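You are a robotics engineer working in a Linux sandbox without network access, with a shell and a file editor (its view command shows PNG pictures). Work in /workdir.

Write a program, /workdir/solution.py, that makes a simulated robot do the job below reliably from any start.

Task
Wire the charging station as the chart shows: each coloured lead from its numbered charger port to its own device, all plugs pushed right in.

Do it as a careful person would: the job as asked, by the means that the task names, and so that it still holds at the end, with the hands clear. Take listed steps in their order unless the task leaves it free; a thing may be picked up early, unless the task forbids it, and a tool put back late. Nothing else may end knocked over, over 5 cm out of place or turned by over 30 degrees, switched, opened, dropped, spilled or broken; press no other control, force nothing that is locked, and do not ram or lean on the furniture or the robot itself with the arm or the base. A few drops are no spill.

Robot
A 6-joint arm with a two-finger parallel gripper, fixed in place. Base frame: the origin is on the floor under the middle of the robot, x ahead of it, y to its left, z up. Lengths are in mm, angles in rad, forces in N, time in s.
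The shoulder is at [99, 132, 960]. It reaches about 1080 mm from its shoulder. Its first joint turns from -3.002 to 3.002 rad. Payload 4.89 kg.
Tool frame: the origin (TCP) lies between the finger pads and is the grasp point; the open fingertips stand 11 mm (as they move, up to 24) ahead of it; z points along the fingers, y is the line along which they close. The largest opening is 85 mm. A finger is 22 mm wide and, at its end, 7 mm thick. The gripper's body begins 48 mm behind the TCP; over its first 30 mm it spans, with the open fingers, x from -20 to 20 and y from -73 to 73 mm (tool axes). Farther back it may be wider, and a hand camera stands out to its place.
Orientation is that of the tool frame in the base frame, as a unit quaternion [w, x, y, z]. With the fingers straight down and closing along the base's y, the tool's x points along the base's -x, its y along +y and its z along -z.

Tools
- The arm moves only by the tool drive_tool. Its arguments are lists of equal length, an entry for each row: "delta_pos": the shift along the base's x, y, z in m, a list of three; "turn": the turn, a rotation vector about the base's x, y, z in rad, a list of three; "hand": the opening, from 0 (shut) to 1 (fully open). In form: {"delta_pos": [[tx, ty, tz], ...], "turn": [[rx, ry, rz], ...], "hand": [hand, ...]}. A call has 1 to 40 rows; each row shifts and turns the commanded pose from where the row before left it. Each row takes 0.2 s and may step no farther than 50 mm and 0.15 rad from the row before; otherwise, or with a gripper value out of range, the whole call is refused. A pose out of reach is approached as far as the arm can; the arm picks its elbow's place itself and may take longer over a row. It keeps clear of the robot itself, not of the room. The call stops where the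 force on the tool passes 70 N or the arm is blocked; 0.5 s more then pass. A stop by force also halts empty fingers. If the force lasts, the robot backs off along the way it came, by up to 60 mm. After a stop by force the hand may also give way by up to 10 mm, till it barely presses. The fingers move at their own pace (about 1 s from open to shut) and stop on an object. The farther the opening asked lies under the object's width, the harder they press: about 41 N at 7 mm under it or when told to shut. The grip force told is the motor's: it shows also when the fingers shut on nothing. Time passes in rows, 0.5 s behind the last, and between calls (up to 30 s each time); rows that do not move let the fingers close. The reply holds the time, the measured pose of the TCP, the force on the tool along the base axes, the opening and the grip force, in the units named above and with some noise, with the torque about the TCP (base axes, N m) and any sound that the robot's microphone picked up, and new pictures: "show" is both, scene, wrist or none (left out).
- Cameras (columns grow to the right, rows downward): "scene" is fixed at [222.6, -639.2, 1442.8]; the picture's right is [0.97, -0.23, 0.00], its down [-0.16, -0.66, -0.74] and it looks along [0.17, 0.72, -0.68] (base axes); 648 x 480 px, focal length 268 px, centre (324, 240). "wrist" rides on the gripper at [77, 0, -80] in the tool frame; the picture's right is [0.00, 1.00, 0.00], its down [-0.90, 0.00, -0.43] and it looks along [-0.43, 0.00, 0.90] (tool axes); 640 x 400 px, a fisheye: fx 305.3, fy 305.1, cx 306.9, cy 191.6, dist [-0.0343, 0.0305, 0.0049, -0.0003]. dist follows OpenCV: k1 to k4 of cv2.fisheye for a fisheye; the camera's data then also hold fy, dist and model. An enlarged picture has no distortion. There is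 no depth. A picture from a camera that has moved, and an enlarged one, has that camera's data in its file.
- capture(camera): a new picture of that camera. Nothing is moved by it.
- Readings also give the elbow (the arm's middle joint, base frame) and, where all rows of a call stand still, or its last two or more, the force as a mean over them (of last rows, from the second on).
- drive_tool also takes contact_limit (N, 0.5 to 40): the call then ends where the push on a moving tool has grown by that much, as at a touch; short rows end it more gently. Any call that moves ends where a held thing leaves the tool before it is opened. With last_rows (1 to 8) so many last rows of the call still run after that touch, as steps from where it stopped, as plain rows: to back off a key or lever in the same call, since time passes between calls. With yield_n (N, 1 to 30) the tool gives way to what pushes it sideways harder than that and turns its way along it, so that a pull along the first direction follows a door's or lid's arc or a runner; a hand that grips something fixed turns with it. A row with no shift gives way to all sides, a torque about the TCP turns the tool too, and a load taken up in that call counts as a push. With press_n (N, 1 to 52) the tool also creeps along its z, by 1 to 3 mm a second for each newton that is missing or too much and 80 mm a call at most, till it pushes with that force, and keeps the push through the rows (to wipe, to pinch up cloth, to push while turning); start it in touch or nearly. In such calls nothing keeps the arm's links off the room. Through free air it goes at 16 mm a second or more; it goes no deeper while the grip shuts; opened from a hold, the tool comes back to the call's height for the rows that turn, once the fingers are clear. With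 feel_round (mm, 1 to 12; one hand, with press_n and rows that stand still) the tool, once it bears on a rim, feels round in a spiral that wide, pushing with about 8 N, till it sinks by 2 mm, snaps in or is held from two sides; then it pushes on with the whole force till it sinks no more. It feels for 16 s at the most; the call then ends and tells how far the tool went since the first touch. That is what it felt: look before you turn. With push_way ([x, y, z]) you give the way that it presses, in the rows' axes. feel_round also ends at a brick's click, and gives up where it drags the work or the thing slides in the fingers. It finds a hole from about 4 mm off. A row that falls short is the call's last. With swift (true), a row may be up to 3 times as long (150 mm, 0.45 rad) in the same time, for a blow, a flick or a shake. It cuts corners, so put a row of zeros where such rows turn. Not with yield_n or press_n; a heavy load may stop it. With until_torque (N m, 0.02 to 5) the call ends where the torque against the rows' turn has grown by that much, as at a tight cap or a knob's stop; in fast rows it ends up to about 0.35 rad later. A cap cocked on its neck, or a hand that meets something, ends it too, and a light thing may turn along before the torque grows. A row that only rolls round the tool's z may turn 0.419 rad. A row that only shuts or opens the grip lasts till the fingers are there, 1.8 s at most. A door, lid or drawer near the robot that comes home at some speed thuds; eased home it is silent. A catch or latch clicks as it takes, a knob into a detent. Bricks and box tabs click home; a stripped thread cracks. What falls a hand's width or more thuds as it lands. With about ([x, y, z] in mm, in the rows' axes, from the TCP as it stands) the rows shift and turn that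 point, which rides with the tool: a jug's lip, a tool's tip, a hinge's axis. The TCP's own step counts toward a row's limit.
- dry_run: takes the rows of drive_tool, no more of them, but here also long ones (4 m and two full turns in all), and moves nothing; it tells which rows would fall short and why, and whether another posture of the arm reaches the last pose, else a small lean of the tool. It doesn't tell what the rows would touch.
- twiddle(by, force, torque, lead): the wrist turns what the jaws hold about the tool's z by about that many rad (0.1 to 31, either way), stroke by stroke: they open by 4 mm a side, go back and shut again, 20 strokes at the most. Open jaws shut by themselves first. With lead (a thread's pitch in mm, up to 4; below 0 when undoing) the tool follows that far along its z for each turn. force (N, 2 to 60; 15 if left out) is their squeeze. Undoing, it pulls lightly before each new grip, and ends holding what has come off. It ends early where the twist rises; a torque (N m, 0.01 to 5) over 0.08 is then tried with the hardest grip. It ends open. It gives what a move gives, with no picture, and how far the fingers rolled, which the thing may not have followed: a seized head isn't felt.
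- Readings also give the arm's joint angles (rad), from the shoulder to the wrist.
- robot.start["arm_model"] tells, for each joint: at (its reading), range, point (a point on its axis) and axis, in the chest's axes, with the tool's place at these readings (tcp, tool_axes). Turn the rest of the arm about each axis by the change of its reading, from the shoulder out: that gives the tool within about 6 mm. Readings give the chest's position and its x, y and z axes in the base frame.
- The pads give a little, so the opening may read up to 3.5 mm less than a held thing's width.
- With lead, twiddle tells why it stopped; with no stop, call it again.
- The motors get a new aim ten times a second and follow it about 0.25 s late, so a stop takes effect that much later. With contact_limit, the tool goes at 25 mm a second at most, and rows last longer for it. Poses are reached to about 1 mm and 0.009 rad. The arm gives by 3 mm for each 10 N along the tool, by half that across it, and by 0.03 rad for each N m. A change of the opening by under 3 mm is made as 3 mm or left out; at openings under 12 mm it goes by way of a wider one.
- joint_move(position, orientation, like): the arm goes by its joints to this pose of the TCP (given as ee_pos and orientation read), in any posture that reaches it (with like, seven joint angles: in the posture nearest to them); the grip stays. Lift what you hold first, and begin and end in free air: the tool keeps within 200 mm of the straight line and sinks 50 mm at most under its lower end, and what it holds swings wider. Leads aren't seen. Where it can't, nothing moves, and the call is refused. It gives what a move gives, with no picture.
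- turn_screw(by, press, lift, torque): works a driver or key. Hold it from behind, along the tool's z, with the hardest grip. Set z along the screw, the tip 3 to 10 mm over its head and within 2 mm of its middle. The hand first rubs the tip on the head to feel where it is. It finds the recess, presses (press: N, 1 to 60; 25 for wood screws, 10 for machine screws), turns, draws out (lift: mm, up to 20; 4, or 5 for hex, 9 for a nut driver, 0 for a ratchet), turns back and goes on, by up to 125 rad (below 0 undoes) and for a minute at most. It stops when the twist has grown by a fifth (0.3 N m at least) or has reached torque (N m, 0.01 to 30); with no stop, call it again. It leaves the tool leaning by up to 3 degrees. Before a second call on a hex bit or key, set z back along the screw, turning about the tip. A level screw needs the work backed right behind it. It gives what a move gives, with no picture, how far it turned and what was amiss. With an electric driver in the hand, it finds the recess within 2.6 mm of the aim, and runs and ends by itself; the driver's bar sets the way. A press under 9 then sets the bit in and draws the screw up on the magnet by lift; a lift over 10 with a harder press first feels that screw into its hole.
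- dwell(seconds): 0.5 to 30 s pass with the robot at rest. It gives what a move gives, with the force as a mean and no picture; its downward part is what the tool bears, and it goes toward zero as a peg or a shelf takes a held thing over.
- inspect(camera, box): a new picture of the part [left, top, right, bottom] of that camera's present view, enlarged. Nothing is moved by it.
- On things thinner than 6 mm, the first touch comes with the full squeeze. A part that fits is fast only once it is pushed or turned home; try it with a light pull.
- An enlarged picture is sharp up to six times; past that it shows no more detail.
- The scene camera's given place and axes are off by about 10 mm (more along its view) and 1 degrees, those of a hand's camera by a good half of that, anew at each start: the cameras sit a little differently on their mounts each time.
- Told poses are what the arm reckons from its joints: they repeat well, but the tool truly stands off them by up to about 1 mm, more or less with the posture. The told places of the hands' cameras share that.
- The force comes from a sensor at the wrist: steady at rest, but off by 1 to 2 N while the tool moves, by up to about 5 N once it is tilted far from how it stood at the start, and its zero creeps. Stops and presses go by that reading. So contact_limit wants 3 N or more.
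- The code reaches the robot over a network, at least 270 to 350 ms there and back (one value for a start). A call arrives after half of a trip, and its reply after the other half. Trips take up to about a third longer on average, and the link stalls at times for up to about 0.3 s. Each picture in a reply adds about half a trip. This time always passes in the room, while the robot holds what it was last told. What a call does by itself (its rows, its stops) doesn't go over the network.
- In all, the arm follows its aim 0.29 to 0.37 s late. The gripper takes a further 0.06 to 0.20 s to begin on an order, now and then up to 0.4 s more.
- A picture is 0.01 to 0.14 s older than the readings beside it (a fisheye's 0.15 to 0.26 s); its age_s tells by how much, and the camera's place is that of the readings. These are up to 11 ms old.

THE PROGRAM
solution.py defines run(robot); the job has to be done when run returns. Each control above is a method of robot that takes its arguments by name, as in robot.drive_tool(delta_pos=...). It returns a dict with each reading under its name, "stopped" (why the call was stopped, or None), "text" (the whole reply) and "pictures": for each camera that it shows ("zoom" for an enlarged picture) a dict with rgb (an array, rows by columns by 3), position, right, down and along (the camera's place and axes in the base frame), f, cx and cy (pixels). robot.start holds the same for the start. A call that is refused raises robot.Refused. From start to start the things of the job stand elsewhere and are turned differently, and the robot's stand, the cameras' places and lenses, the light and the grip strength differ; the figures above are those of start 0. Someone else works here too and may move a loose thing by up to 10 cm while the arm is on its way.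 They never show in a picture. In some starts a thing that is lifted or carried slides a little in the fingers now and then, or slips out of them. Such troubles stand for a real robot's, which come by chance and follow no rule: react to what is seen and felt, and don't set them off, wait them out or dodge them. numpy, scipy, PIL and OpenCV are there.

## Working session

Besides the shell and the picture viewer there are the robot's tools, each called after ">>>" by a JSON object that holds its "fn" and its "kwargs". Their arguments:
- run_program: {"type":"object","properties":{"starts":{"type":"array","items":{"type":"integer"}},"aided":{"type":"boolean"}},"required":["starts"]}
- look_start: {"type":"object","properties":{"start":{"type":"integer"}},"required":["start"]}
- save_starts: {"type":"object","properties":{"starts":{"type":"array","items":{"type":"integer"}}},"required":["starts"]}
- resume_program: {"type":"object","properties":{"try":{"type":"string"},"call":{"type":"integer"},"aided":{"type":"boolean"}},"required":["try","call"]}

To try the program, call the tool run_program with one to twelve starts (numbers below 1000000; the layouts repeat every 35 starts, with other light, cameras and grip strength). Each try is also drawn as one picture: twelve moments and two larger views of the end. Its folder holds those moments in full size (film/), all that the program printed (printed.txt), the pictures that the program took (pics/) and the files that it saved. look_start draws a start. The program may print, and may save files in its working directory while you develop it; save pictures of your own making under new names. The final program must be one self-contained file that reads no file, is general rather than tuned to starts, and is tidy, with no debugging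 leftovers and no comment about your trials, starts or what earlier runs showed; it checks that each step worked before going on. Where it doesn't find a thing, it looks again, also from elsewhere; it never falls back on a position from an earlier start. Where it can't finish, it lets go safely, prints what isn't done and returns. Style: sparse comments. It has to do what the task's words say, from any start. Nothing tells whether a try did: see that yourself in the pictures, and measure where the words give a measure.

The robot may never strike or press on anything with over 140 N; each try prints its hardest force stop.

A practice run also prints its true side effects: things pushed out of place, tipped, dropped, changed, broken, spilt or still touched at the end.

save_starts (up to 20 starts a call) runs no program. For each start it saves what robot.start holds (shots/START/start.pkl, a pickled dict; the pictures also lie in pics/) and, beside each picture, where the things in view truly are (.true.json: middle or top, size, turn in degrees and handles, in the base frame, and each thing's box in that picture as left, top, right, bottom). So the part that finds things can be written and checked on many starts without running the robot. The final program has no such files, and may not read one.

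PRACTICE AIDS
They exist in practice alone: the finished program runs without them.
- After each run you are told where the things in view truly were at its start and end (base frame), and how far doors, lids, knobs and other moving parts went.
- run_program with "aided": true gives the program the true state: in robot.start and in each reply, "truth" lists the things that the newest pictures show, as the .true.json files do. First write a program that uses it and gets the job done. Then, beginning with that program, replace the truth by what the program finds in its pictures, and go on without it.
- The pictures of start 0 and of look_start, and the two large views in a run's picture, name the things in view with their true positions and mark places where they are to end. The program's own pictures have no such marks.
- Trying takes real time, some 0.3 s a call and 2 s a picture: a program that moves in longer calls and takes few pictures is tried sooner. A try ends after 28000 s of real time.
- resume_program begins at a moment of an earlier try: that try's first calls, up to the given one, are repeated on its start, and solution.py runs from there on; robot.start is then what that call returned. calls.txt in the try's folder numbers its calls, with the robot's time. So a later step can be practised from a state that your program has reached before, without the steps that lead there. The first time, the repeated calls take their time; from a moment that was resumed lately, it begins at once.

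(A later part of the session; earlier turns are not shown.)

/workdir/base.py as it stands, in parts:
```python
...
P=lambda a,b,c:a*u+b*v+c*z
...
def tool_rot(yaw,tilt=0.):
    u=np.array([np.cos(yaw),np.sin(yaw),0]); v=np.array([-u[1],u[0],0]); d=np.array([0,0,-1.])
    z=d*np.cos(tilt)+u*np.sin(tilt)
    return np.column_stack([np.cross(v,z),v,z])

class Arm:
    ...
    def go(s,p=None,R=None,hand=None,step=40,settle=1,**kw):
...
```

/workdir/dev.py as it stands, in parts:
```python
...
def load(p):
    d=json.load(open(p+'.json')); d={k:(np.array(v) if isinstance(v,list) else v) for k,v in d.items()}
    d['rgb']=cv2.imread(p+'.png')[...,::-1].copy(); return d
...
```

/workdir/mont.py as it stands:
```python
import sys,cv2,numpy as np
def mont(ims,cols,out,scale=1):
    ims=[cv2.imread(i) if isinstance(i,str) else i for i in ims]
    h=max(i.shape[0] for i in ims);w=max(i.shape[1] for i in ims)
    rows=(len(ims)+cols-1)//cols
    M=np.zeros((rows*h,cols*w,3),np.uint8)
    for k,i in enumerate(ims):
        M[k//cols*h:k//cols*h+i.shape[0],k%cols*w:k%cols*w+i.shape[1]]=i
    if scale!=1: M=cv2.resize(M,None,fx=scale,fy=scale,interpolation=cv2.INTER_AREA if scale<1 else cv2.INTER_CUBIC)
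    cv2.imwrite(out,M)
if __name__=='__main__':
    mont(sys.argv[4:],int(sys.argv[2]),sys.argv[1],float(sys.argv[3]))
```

```bash
cd /workdir; python3 mont.py v/a.png 4 0.75 $(ls runs/006_start0/pics/*wrist.png | tail -n +3) $(ls runs/006_start0/pics/*scene.png | tail -1) $(ls runs/006_start10/pics/*wrist.png | tail -n +3);python3 mont.py v/b.png 4 0.75 $(ls runs/006_start3/pics/*wrist.png | tail -n +3) $(ls runs/006_start23/pics/*wrist.png | tail -n +3); cut -c1-170 runs/006_start0/printed.txt | head -50
```

```text
go [ 396.8  385.8 1099.8] [-0.  -0.1 -0.2] [0. 0. 0.] None [ 0.   0.4 -0.3] [-0.05 -0.01 -0.02] 85.1 0.0 []
go [ 560.   199.5 1099.4] [ 0.  -0.5 -0.6] [-0.0006  0.0022  0.001 ] None [-0.1  0.1  0.2] [-0.01 -0.01  0.  ] 85.1 0.0 []
go [ 619.6  450.4 1099.4] [-0.4  0.4 -0.6] [-0.0043  0.0007  0.0005] None [-0.1 -0.4  0.5] [ 0.06 -0.01  0.  ] 85.1 0.1 []
[870.44844764  89.80256121 890.        ]
go [619.9 449.8 899.8] [-0.1 -0.2 -0.2] [-0.0025  0.0014  0.0007] None [ 0.5 -0.4  0.2] [0.06 0.05 0.02] 85.1 0.1 []
go [674.8 322.1 959.7] [-0.5 -1.1 -0.3] [-0.0029 -0.0034  0.004 ] None [0.6 0.6 0.4] [-0.08  0.1  -0.01] 85.1 0.1 []
blue wide {'name': 'blue wide plug', 'centre': [706.0, -249.0, 745.0], 'size': [18.0, 11.0, 47.0], 'yaw': -143.0, 'tilt': 90, 'foot_top_z': [740.0, 751.0]}
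go [675.  322.7 809.6] [-0.3 -0.4 -0.4] [ 0.0006 -0.0019 -0.0014] None [0.7 0.  0.3] [0.01 0.09 0.02] 30.4 0.1 []
go [674.9 322.9 764.5] [-0.4 -0.3  0. ] [-0.0006 -0.0044  0.0004] None [ 0.6 -0.1  0.6] [0.01 0.08 0.02] 30.4 0.1 []
go [674.8 322.9 764.4] [-0.5 -0.2 -0.1] [-0.0006 -0.0044  0.0004] None [0.4 0.  0.6] [-0.    0.04  0.01] 17.9 41.0 []
go [674.6 322.9 809.2] [-0.7 -0.3 -0.3] [-0.0006 -0.0044  0.0004] None [ 0.5 -0.2  0.1] [ 0.03  0.07 -0.01] 17.9 40.9 []
go [741.7 459.1 810. ] [-1.3 -0.7  0. ] [ 0.0018  0.0008 -0.0031] None [ 0.4 -0.8  0.2] [0.11 0.04 0.  ] 17.9 41.0 []
go [757.7 459.7 788.2] [-0.3 -0.1  0.2] [ 0.0018  0.0008 -0.0031] None [ 0.1 -0.5  0.3] [0.06 0.   0.01] 17.9 40.7 []
go [776.1 459.9 787.4] [-7.8  0.1 -0.6] [-0.0013  0.0189 -0.0031] None [-22.1  -2.9   3.6] [-0.08  0.17 -0.03] 17.9 40.8 []
go [776.1 459.9 787.4] [-7.8  0.1 -0.6] [-0.0013  0.0189 -0.0031] None [-22.   -2.9   3.6] [-0.08  0.18 -0.04] 17.9 40.9 []
go [776.  459.8 787.4] [-7.9  0.  -0.6] [-0.0006  0.0171 -0.0005] None [-0.4  0.1  0.6] [-0.01 -0.06  0.01] 25.6 0.0 []
go [778.4 459.2 828.2] [-0.6 -0.6  0.2] [ 0.0008 -0.0018 -0.0005] None [0.7 0.6 0.3] [-0.06  0.12  0.  ] 25.6 0.2 []
go [778.2 459.5 899.8] [-0.7 -0.3 -0.2] [ 0.0008 -0.0018 -0.0005] None [ 0.1 -0.1 -0.7] [ 0.03  0.01 -0.01] 25.6 0.0 []
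go [686.8 441.  959.8] [-1.1 -0.9 -0.2] [ 0.0015 -0.0037 -0.0005] None [ 0.8 -0.9  0.2] [0.15 0.11 0.  ] 85.1 0.0 []
blue narrow {'name': 'blue narrow plug', 'centre': [804.0, -175.0, 745.0], 'size': [14.0, 11.0, 44.0], 'yaw': -157.0, 'tilt': 90, 'foot_top_z': [740.0, 751.0]}
go [691.8 443.8 809.7] [-0.4 -1.  -0.3] [0.002  0.0004 0.    ] None [ 0.5 -0.4  1.4] [0.07 0.07 0.02] 25.9 0.1 []
go [693.4 444.3 766.6] [ 1.1 -0.4  2.1] [ 0.0059 -0.009   0.    ] None [3.3 0.2 5.1] [ 0.07 -0.2  -0.02] 26.4 1.6 []
go [694.5 445.9 775.2] [ 2.3  1.1 10.7] [ 0.0036 -0.0177 -0.0011] stopped in row 3: the held thing left the tool; the commanded pose is now the measured one [-1.5  0.9 13
go [693.7 445.4 812.6] [-0.8 -0.5 -7.6] [-0.0004  0.002  -0.0017] None [ 2.  -0.1 -0.8] [ 0.08 -0.04  0.01] 2.4 40.8 []
go [741.5 574.1 803. ] [-1.4 -0.7 -7. ] [ 0.0045 -0.0003 -0.0005] None [ 0.4 -0.8  0.5] [0.11 0.06 0.02] 2.4 40.9 []
go [756.7 574.1 780.4] [-1.3 -0.7 -7.6] [ 0.0003  0.0045 -0.0031] None [ 0.  -0.7  0. ] [0.1  0.04 0.01] 2.4 40.1 []
go [779.3 574.4 781.4] [-4.6 -0.4 -6.6] [-0.0004  0.0063 -0.0023] None [-11.5  -1.2   3.3] [-0.13 -0.04  0.01] 2.4 41.0 []
go [779.3 574.4 781.4] [-4.6 -0.4 -6.6] [-0.0004  0.0063 -0.0023] None [-11.2  -1.5   3. ] [-0.06 -0.01  0.  ] 2.4 40.4 []
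go [779.2 574.5 781.3] [-4.7 -0.3 -6.7] [-0.0004  0.0063 -0.0005] None [0.2 0.9 0.2] [-0.14  0.03 -0.01] 22.4 0.1 []
go [777.  573.7 820.7] [-2.  -1.1 -7.3] [ 0.0003  0.0045 -0.0005] None [-0.1  0.6  1.3] [-0.07 -0.03 -0.01] 22.4 0.1 []
go [777.  573.7 892.6] [-2.  -1.1 -7.4] [ 0.0003  0.0045 -0.0005] None [0.2 0.4 1. ] [-0.03  0.03  0.  ] 22.4 0.1 []
go [686.5 383.9 952.4] [-1.4 -0.8 -7.6] [ 0.0026 -0.0011 -0.0005] None [0.6 0.2 0.2] [-0.01  0.1   0.  ] 85.1 0.0 []
green wide {'name': 'green wide plug', 'centre': [806.0, -261.0, 745.0], 'size': [18.0, 11.0, 47.0], 'yaw': -163.0, 'tilt': 90, 'foot_top_z': [740.0, 751.0]}
go [753.5 384.5 802.9] [-1.  -0.8 -7.1] [-0.002  -0.0003  0.0015] None [ 0.8 -0.4  0.6] [0.06 0.12 0.01] 30.7 0.0 []
go [753.6 384.6 763.3] [-0.9 -0.8 -1.2] [-0.0023  0.0017  0.0043] None [-2.3 -0.6 13.9] [0.01 0.03 0.02] 29.6 3.5 []
go [753.5 384.1 763.9] [-1.  -1.3 -0.6] [-0.0017 -0.0023  0.0043] None [-2.1 -2.  16. ] [-0.07  0.16  0.02] 17.9 41.0 []
go [752.8 384.5 802.5] [-1.7 -0.8 -7. ] [0.     0.     0.0043] None [ 0.3 -0.1  1.1] [0.01 0.03 0.  ] 17.9 40.6 []
go [742.  379.2 802.8] [-1.  -0.6 -7.2] [-0.0049  0.0066 -0.0005] None [0.4 0.2 0.2] [-0.    0.04 -0.01] 17.9 40.5 []
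go [756.5 379.3 780.1] [-1.5 -0.5 -7.9] [-0.0041  0.0048 -0.0005] None [-0.1 -0.4  0. ] [ 0.06 -0.03  0.01] 17.9 40.2 []
go [766.2 379.3 780.5] [-17.7  -0.5  -7.5] [-0.0027  0.0118 -0.0005] stopped in row 11: the force on the tool changed by as much as was asked; the commanded pose now lies
go [766.2 379.4 780.3] [-0.1  0.1 -0.2] [ 0.0034 -0.0029  0.0018] None [-5.4 -0.   0.7] [0.03 0.03 0.03] 17.9 41.4 []
go [766.  379.4 780.2] [-0.2  0.1 -0.3] [ 0.0023 -0.0055 -0.    ] None [-0.5 -0.1  0.2] [ 0.01 -0.06  0.01] 25.6 0.0 []
go [761.4 379.2 820.5] [ 0.2 -0.1  0. ] [ 0.0031 -0.0074 -0.    ] None [-0.4 -0.2  0. ] [ 0.04 -0.05  0.  ] 25.6 0.0 []
go [761.3 379.2 900.3] [ 0.1 -0.1  0.3] [ 0.0031 -0.0074 -0.    ] None [ 0.6 -0.4  0. ] [ 0.06  0.06 -0.02] 25.6 0.1 []
go [688.4 266.  960.2] [0.5 0.1 0.2] [ 0.0038 -0.0092 -0.0005] None [ 0.6 -0.6  0.7] [0.08 0.1  0.  ] 85.1 0.1 []
green round {'name': 'green round plug', 'centre': [709.0, -333.0, 746.0], 'size': [12.0, 12.0, 48.0], 'yaw': -155.0, 'tilt': 90, 'foot_top_z': [740.0, 752.0]}
go [736.8 265.7 809.9] [-0.  -0.1 -0.1] [-0.0007 -0.0063  0.0012] None [-0.1 -0.4  0.3] [ 0.06 -0.02  0.02] 23.7 0.2 []
go [737.4 265.9 765.5] [ 0.6 -0.   0. ] [ 0.0017 -0.0078  0.0028] None [ 0.4 -0.5  0.3] [0.08 0.05 0.  ] 23.7 0.0 []
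go [737.4 265.9 765.6] [ 0.6 -0.   0.1] [ 0.0017 -0.0078  0.0028] None [ 0.  -0.1  0.4] [0.04 0.01 0.01] 12.0 40.7 []
go [737.2 265.9 810.6] [ 0.4 -0.   0.1] [ 0.0017 -0.0078  0.0028] None [-0.1 -0.4  0.1] [ 0.06 -0.03 -0.01] 12.0 41.1 []
```

View /workdir/v/a.png

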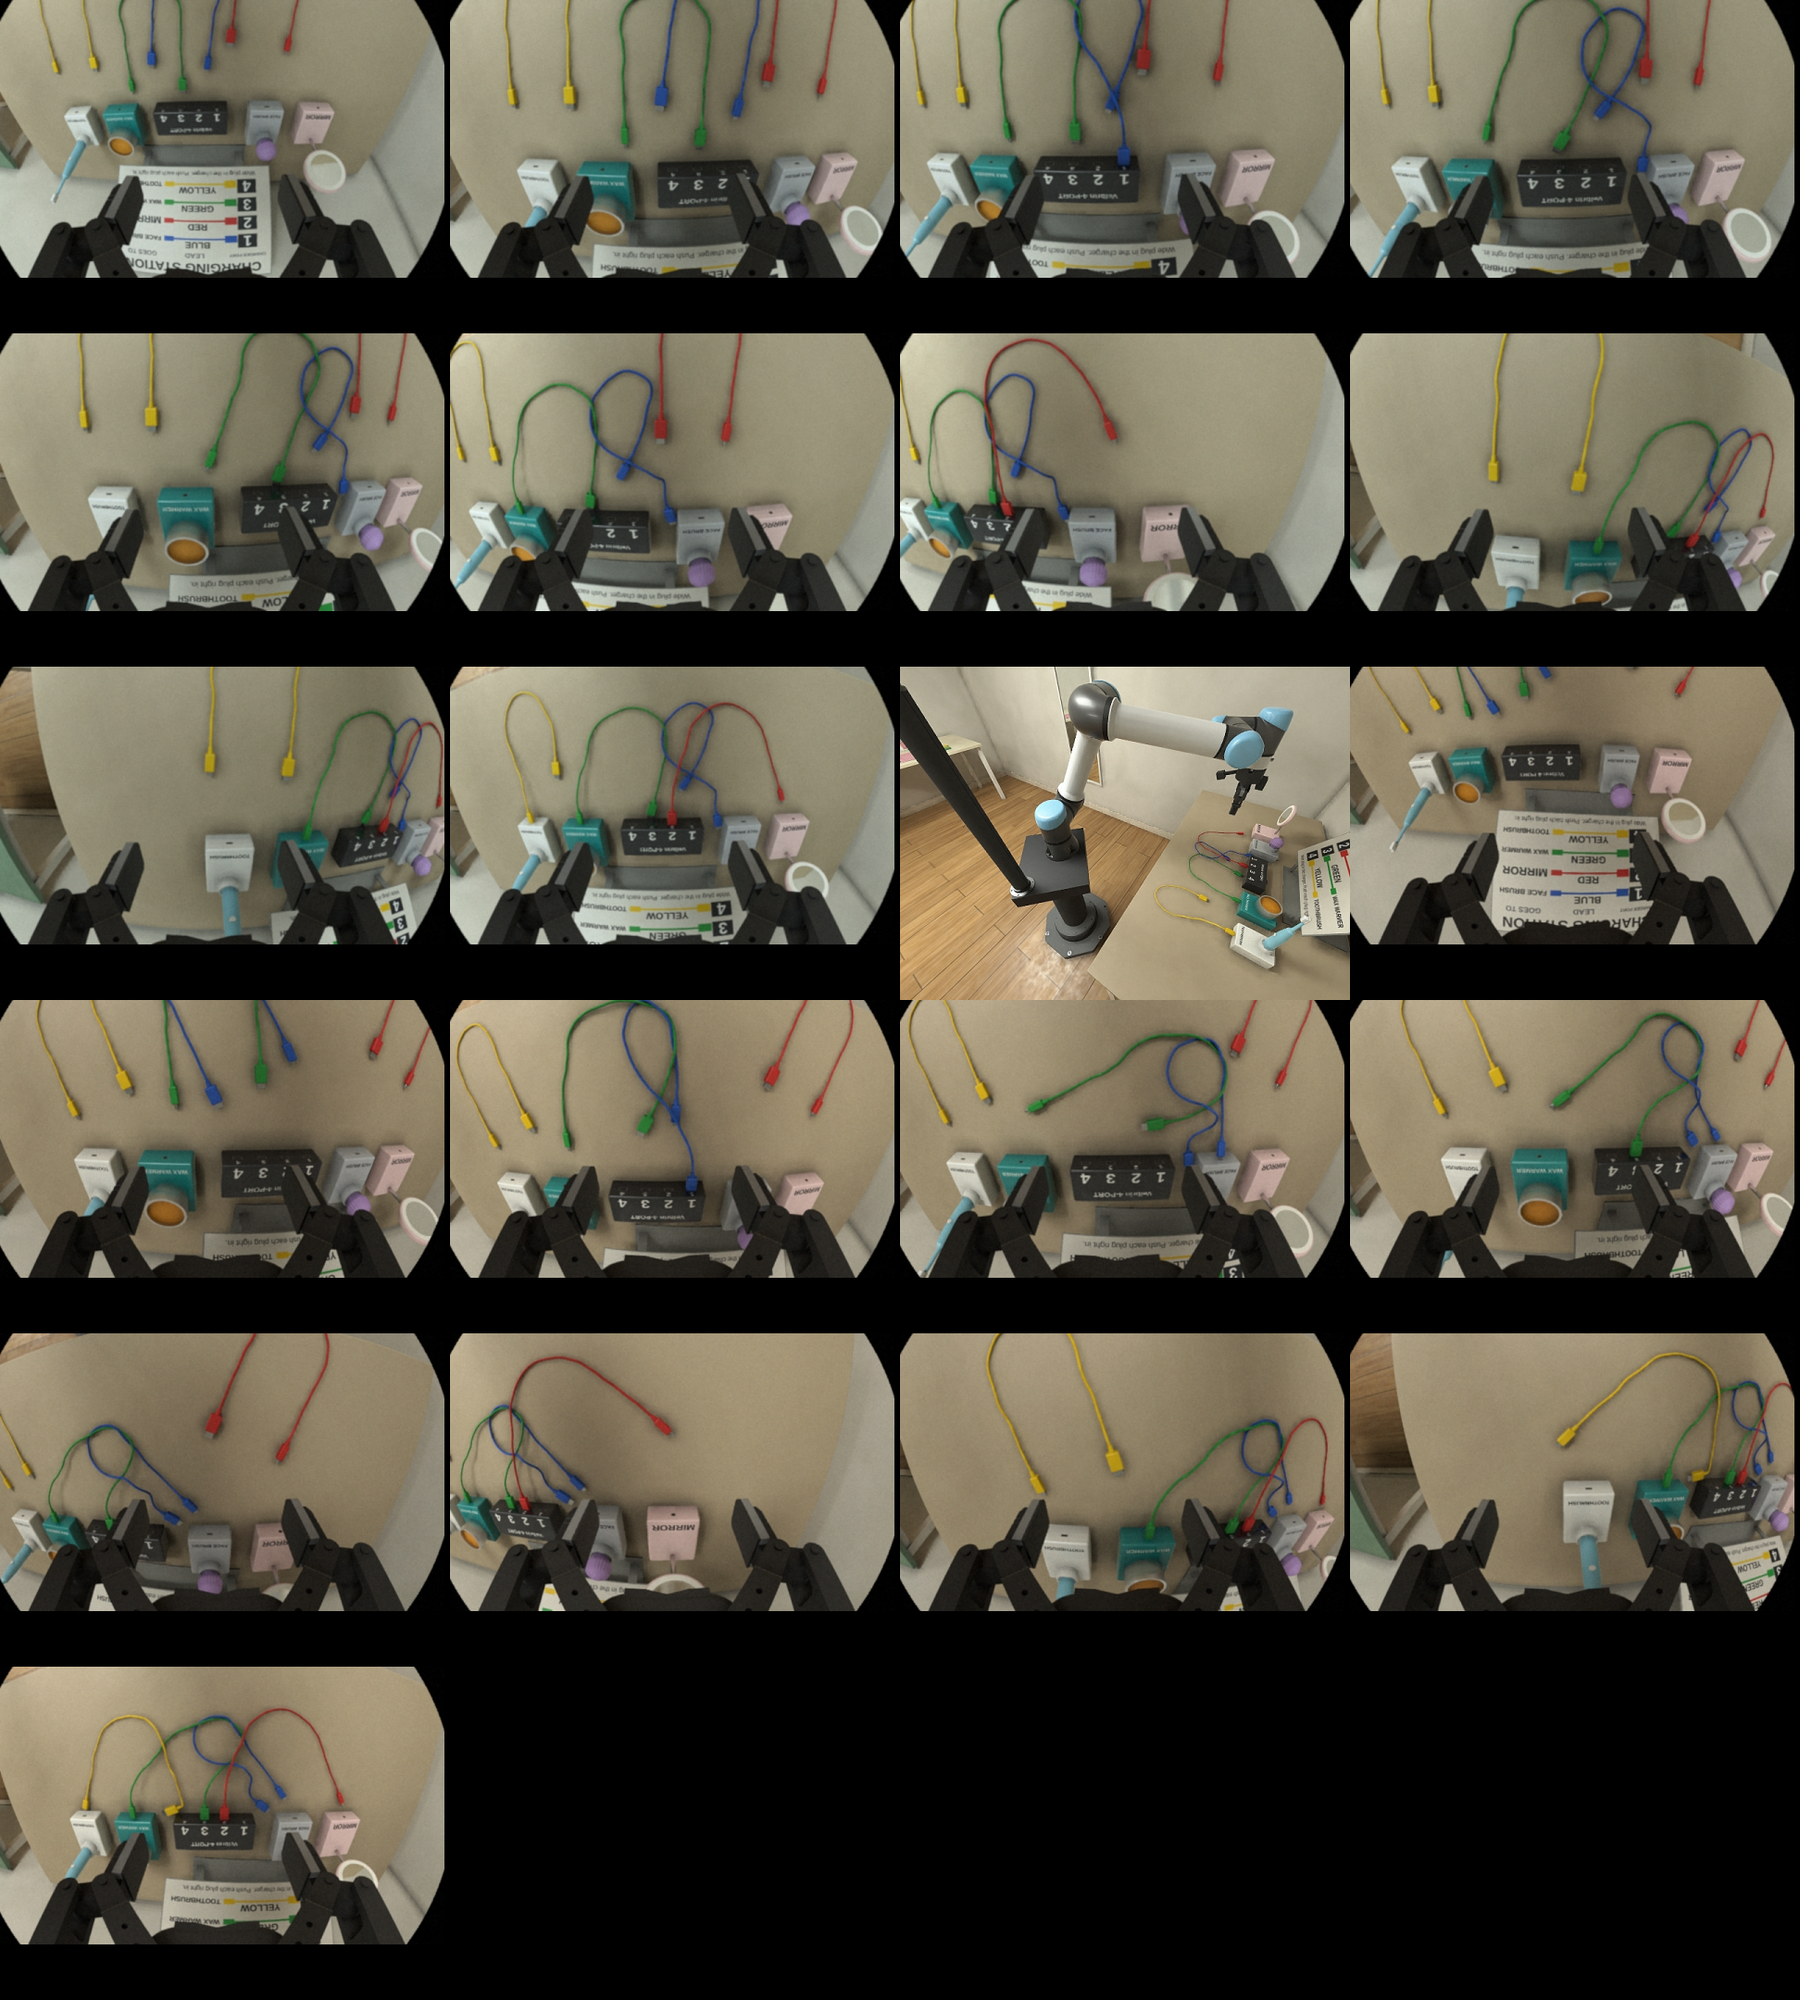

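View /workdir/v/b.png

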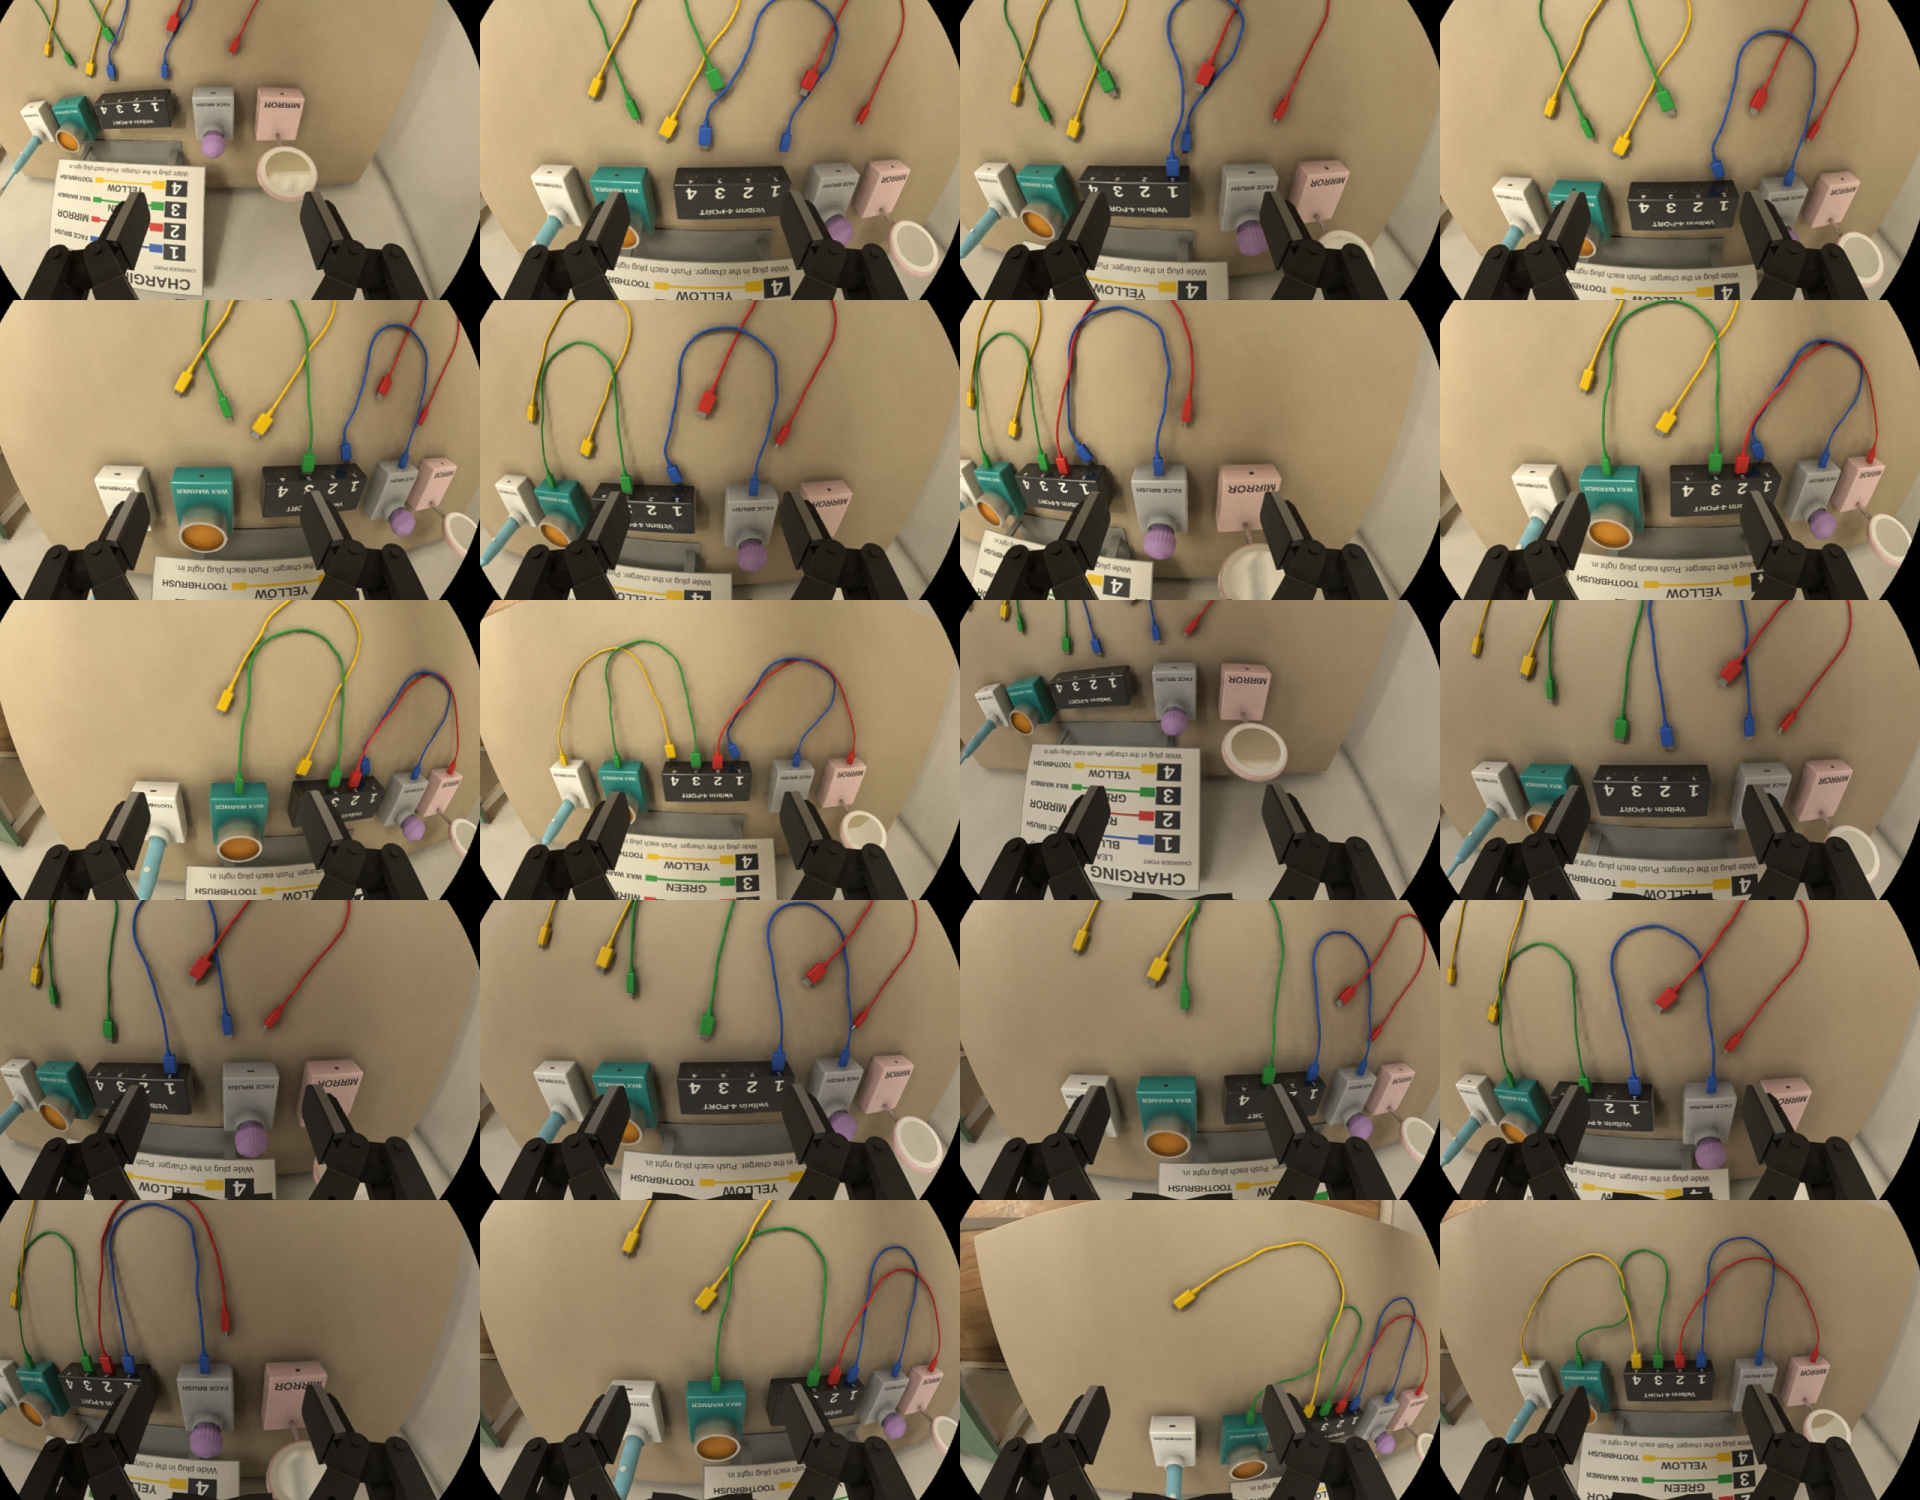

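```bash
cd /workdir; for s in 0 10; do grep -n -A13 "^red round" runs/006_start$s/printed.txt | cut -c1-330; done; grep -h -A8 -E "^(green round|yellow narrow|red round)" runs/006_start23/printed.txt | cut -c1-330 | grep stopped; python3 mont.py v/a.png 4 0.75 runs/006_start0/film/*.png
```

```text
72:red round {'name': 'red round plug', 'centre': [889.0, -27.0, 746.0], 'size': [12.0, 12.0, 48.0], 'yaw': -115.0, 'tilt': 90, 'foot_top_z': [740.0, 752.0]}
73-go [647.9 609.7 810.7] [0.1 0.1 0.7] [ 0.0098 -0.008  -0.0012] None [ 0.4 -0.2  1.2] [0.04 0.06 0.  ] 24.3 0.0 []
74-go [647.8 609.7 766.3] [0.1 0.2 0.8] [ 0.0087 -0.0063 -0.0012] None [ 0.4 -0.4  0.8] [0.08 0.08 0.  ] 24.3 0.0 []
75-go [647.8 609.7 766.3] [0.1 0.2 0.8] [ 0.0098 -0.008  -0.0012] None [ 0.3 -0.4  1. ] [0.06 0.03 0.  ] 12.0 40.8 []
76-go [648.1 609.7 811. ] [0.4 0.1 0.5] [ 0.0098 -0.008  -0.0012] None [-0.6  0.  -0.1] [ 0.01 -0.08 -0.01] 12.0 41.1 []
77-go [714.  679.5 809.8] [-28.9 -30.3  -0.2] [ 0.0117 -0.0125  0.102 ] None [ 0.2 -0.2  0.5] [0.04 0.03 0.02] 12.0 41.2 []
78-go [718.1 678.7 803.2] [-39.8 -31.1  15.2] [ 0.0158 -0.0173  0.102 ] None [-0.1 -0.4  0.4] [ 0.05 -0.01  0.01] 12.0 41.1 []
79-go [721.  677.2 803.1] [-62.9 -32.6  15.1] [ 0.0192 -0.0202  0.102 ] None [ 0.  -0.3  0.7] [ 0.04 -0.01  0.  ] 12.0 40.7 []
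80-go [721.  677.1 803.1] [-63.  -32.7  15.1] [ 0.0192 -0.0202  0.102 ] None [-0.2 -0.2  0.7] [ 0.01 -0.03  0.01] 12.0 40.4 []
81-go [721.  677.1 803.1] [-63.  -32.7  15.1] [ 0.0192 -0.0202  0.102 ] None [-0.3  0.   0.8] [ 0.01 -0.04  0.  ] 19.5 0.1 []
82-go [715.5 676.8 842.9] [-63.5 -33.   14.9] [ 0.0207 -0.0239  0.1039] None [0.9 0.5 0.1] [-0.07  0.13  0.  ] 19.5 0.1 []
83-go [714.3 676.3 854.1] [-64.6 -33.5 -45.9] [ 0.0215 -0.0258  0.1039] None [ 0.4 -0.4  0.8] [ 0.06  0.06 -0.01] 19.5 0.1 []
84-go [603.8 145.5 915.1] [-63.7 -34.2 -44.9] [ 0.0207 -0.0239  0.1046] None [ 1.2 -0.1 -0.5] [0.02 0.16 0.  ] 85.1 0.0 []
85-yellow wide {'name': 'yellow wide plug', 'centre': [599.0, -345.0, 745.0], 'size': [18.0, 11.0, 47.0], 'yaw': -138.0, 'tilt': 90, 'foot_top_z': [740.0, 751.0]}
72:red round {'name': 'red round plug', 'centre': [908.0, 72.0, 746.0], 'size': [12.0, 12.0, 48.0], 'yaw': -89.0, 'tilt': 90, 'foot_top_z': [740.0, 752.0]}
73-go [591.6 691.9 810.4] [ 0.5 -1.1  0.4] [0.017  0.0001 0.0005] None [-0.2  0.1  0.2] [ 0.01 -0.04 -0.01] 24.1 0.1 []
74-go [591.7 691.8 766.4] [ 0.6 -1.1  0.9] [0.017  0.0001 0.0005] None [-0.2 -0.1  0. ] [-0.01 -0.04  0.  ] 24.1 0.1 []
75-go [591.7 691.8 766.6] [ 0.6 -1.1  1.1] [0.017  0.0001 0.0005] None [-0.2 -0.1  0.2] [-0.01 -0.03  0.  ] 11.8 31.5 []
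76-go [591.8 691.8 811.6] [ 0.7 -1.1  1.1] [0.017  0.0001 0.0005] None [-0.2 -0.4 -0.4] [ 0.04 -0.05 -0.01] 11.8 31.8 []
77-go [685.8 707.6 810.5] [-7.6 -2.2  0.5] [ 0.0127 -0.0099  0.0533] None [-0.4 -0.5 -0.3] [ 0.06 -0.08  0.01] 11.8 31.8 []
78-go [689.9 706.3 803.4] [-18.5  -3.5  15.4] [ 0.0161 -0.0128  0.0533] None [-0.5  0.1  0.4] [-0.03 -0.08  0.01] 11.8 31.6 []
79-go [694.1 704.8 802.6] [-40.4  -5.   14.6] [ 0.0163 -0.0236  0.047 ] None [-0.4 -0.1 -0.2] [-0.   -0.06  0.01] 11.8 32.0 []
80-go [694.  704.9 802.6] [-40.4  -4.9  14.6] [ 0.0163 -0.0236  0.047 ] None [-0.2 -0.1 -0.4] [-0.01 -0.03  0.01] 11.8 31.9 []
81-go [694.1 704.8 802.6] [-40.4  -5.   14.6] [ 0.0163 -0.0236  0.047 ] None [-0.4  0.1  0. ] [-0.04 -0.05  0.  ] 20.0 0.1 []
82-go [688.7 704.1 842.8] [-40.7  -5.7  14.8] [ 0.0181 -0.0228  0.047 ] None [ 0.1 -0.1 -0.3] [-0.01 -0.01 -0.02] 20.0 0.1 []
83-go [687.9 703.1 855. ] [-41.5  -6.7 -45. ] [ 0.0196 -0.0265  0.047 ] None [-0.1 -0.3 -0.4] [ 0.03 -0.03 -0.02] 20.0 0.0 []
84-go [573.3 158.5 915.1] [-41.9  -7.  -44.9] [ 0.0207 -0.0239  0.047 ] None [-0.3 -0.1 -0.3] [ 0.02 -0.05 -0.01] 84.7 0.0 []
85-yellow wide {'name': 'yellow wide plug', 'centre': [552.0, -318.0, 745.0], 'size': [18.0, 11.0, 47.0], 'yaw': -115.0, 'tilt': 90, 'foot_top_z': [740.0, 751.0]}
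go [677.2  74.3 789. ] [-7.8 -0.6  1. ] [0.004 0.006 0.004] stopped in row 14: the force on the tool changed by as much as was asked; the commanded pose now lies on the row's line, as far along as the tool got [-5.  -0.9  0.5] [ 0.03  0.06 -0.02] 12.1 40.5 []
go [676.4 559.9 787.7] [-8.5 -0.  -0.3] [-0.0008  0.0018 -0.005 ] stopped in row 13: the force on the tool changed by as much as was asked; the commanded pose now lies on the row's line, as far along as the tool got [-3.9 -2.6  1.1] [-0.03  0.01 -0.01] 12.1 40.9 []
go [674.3 -60.4 787.3] [-10.7  -0.3  -0.7] [ 0.0008 -0.0018 -0.0031] stopped in row 13: the force on the tool changed by as much as was asked; the commanded pose now lies on the row's line, as far along as the tool got [-1.8 -0.5 -0.7] [0.04 0.05 0.  ] 13.9 40.6 []
```

View /workdir/runs/006_start0/film.png

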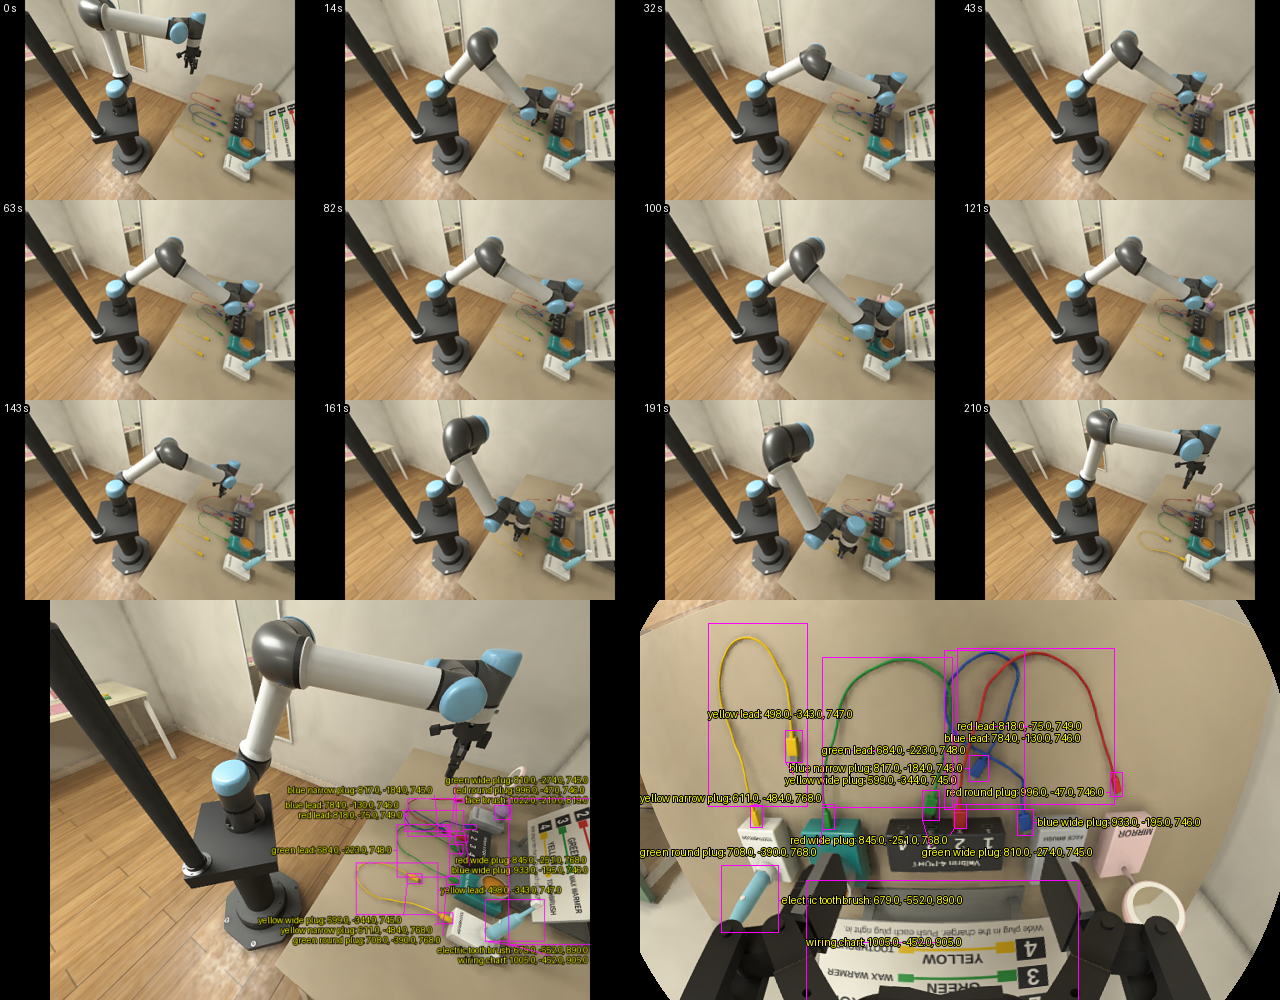

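```bash
cd /workdir; cat > t2.py <<'E'
import pickle,numpy as np
from base import *
for s in (0,1,5):
    m=pickle.load(open(f'shots/{s}/start.pkl','rb'))['arm_model']
    p=np.array(m['point']);a=np.array(m['axis']);n=a[1]
    perp=lambda d:np.linalg.norm(d-n*(d@n))
    print(perp(p[3]-p[1]),perp(p[4]-p[3]),(p[5]-p[0])@n,(p[6]-p[5])@a[5],(m['tcp']-p[5])@np.array(m['tool_axes'])[2],p[0])
def ext(p,R):
    W=p-242*R[:,2]-[60,0,960]; r=np.hypot(*W[:2]); b=np.arctan2(W[1],W[0])-np.arcsin(134/r)
    n=np.array([-np.sin(b),np.cos(b),0]); d=np.cross(R[:,2],n); d/=np.linalg.norm(d)
    return np.linalg.norm(W-134*n-100*d)
print(ext(P(718,678.7,803.2),tool_rot(YAW+.1,0.017)),ext(P(689.9,706.3,803.4),tool_rot(YAW+.05,0.013)))
for name,uu,vv in(('mirror',776,760),('fb',774,625)):
  for pitch in(0,10,20,30,40):
    out=[]
    for roll in(0,10,20,30,40,50):
        R=Rot.from_rotvec(u*np.radians(roll)).as_matrix()@tool_rot(YAW,np.radians(pitch))
        out.append(round(ext(P(uu+8,vv,768)-18*R[:,2],R)))
    print(name,pitch,out)
E
python3 t2.py
cat base.py > solution.py; cat >> solution.py <<'E'
def run(robot):
    a=Arm(robot)
    a.go(a.p*[1,1,0]+z*1150)
    a.go(np.array([660,-220,1150.]),tool_rot(-0.35,0.0),show='wrist',settle=2)
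E
```

```text
424.9814692784129 392.0898858676622 133.99274 -99.98701999999996 241.98756000000003 [60.  0.  0.]
425.02084450260725 392.05778851104293 133.99258000000003 -100.00222000000001 242.06104 [60.  0.  0.]
425.0359175515875 391.98563697506324 134.03828000000001 -100.00711999999999 242.06937 [60.  0.  0.]
819.3103356269563 819.6275699911348
mirror 0 [926, 894, 865, 841, 821, 810]
mirror 10 [893, 863, 835, 812, 795, 787]
mirror 20 [865, 837, 812, 791, 777, 770]
mirror 30 [842, 817, 795, 777, 765, 761]
mirror 40 [825, 805, 786, 772, 763, 760]
fb 0 [835, 807, 781, 759, 742, 731]
fb 10 [799, 772, 747, 727, 712, 704]
fb 20 [768, 742, 720, 702, 690, 685]
fb 30 [742, 720, 700, 685, 675, 673]
fb 40 [725, 706, 689, 677, 670, 670]
```

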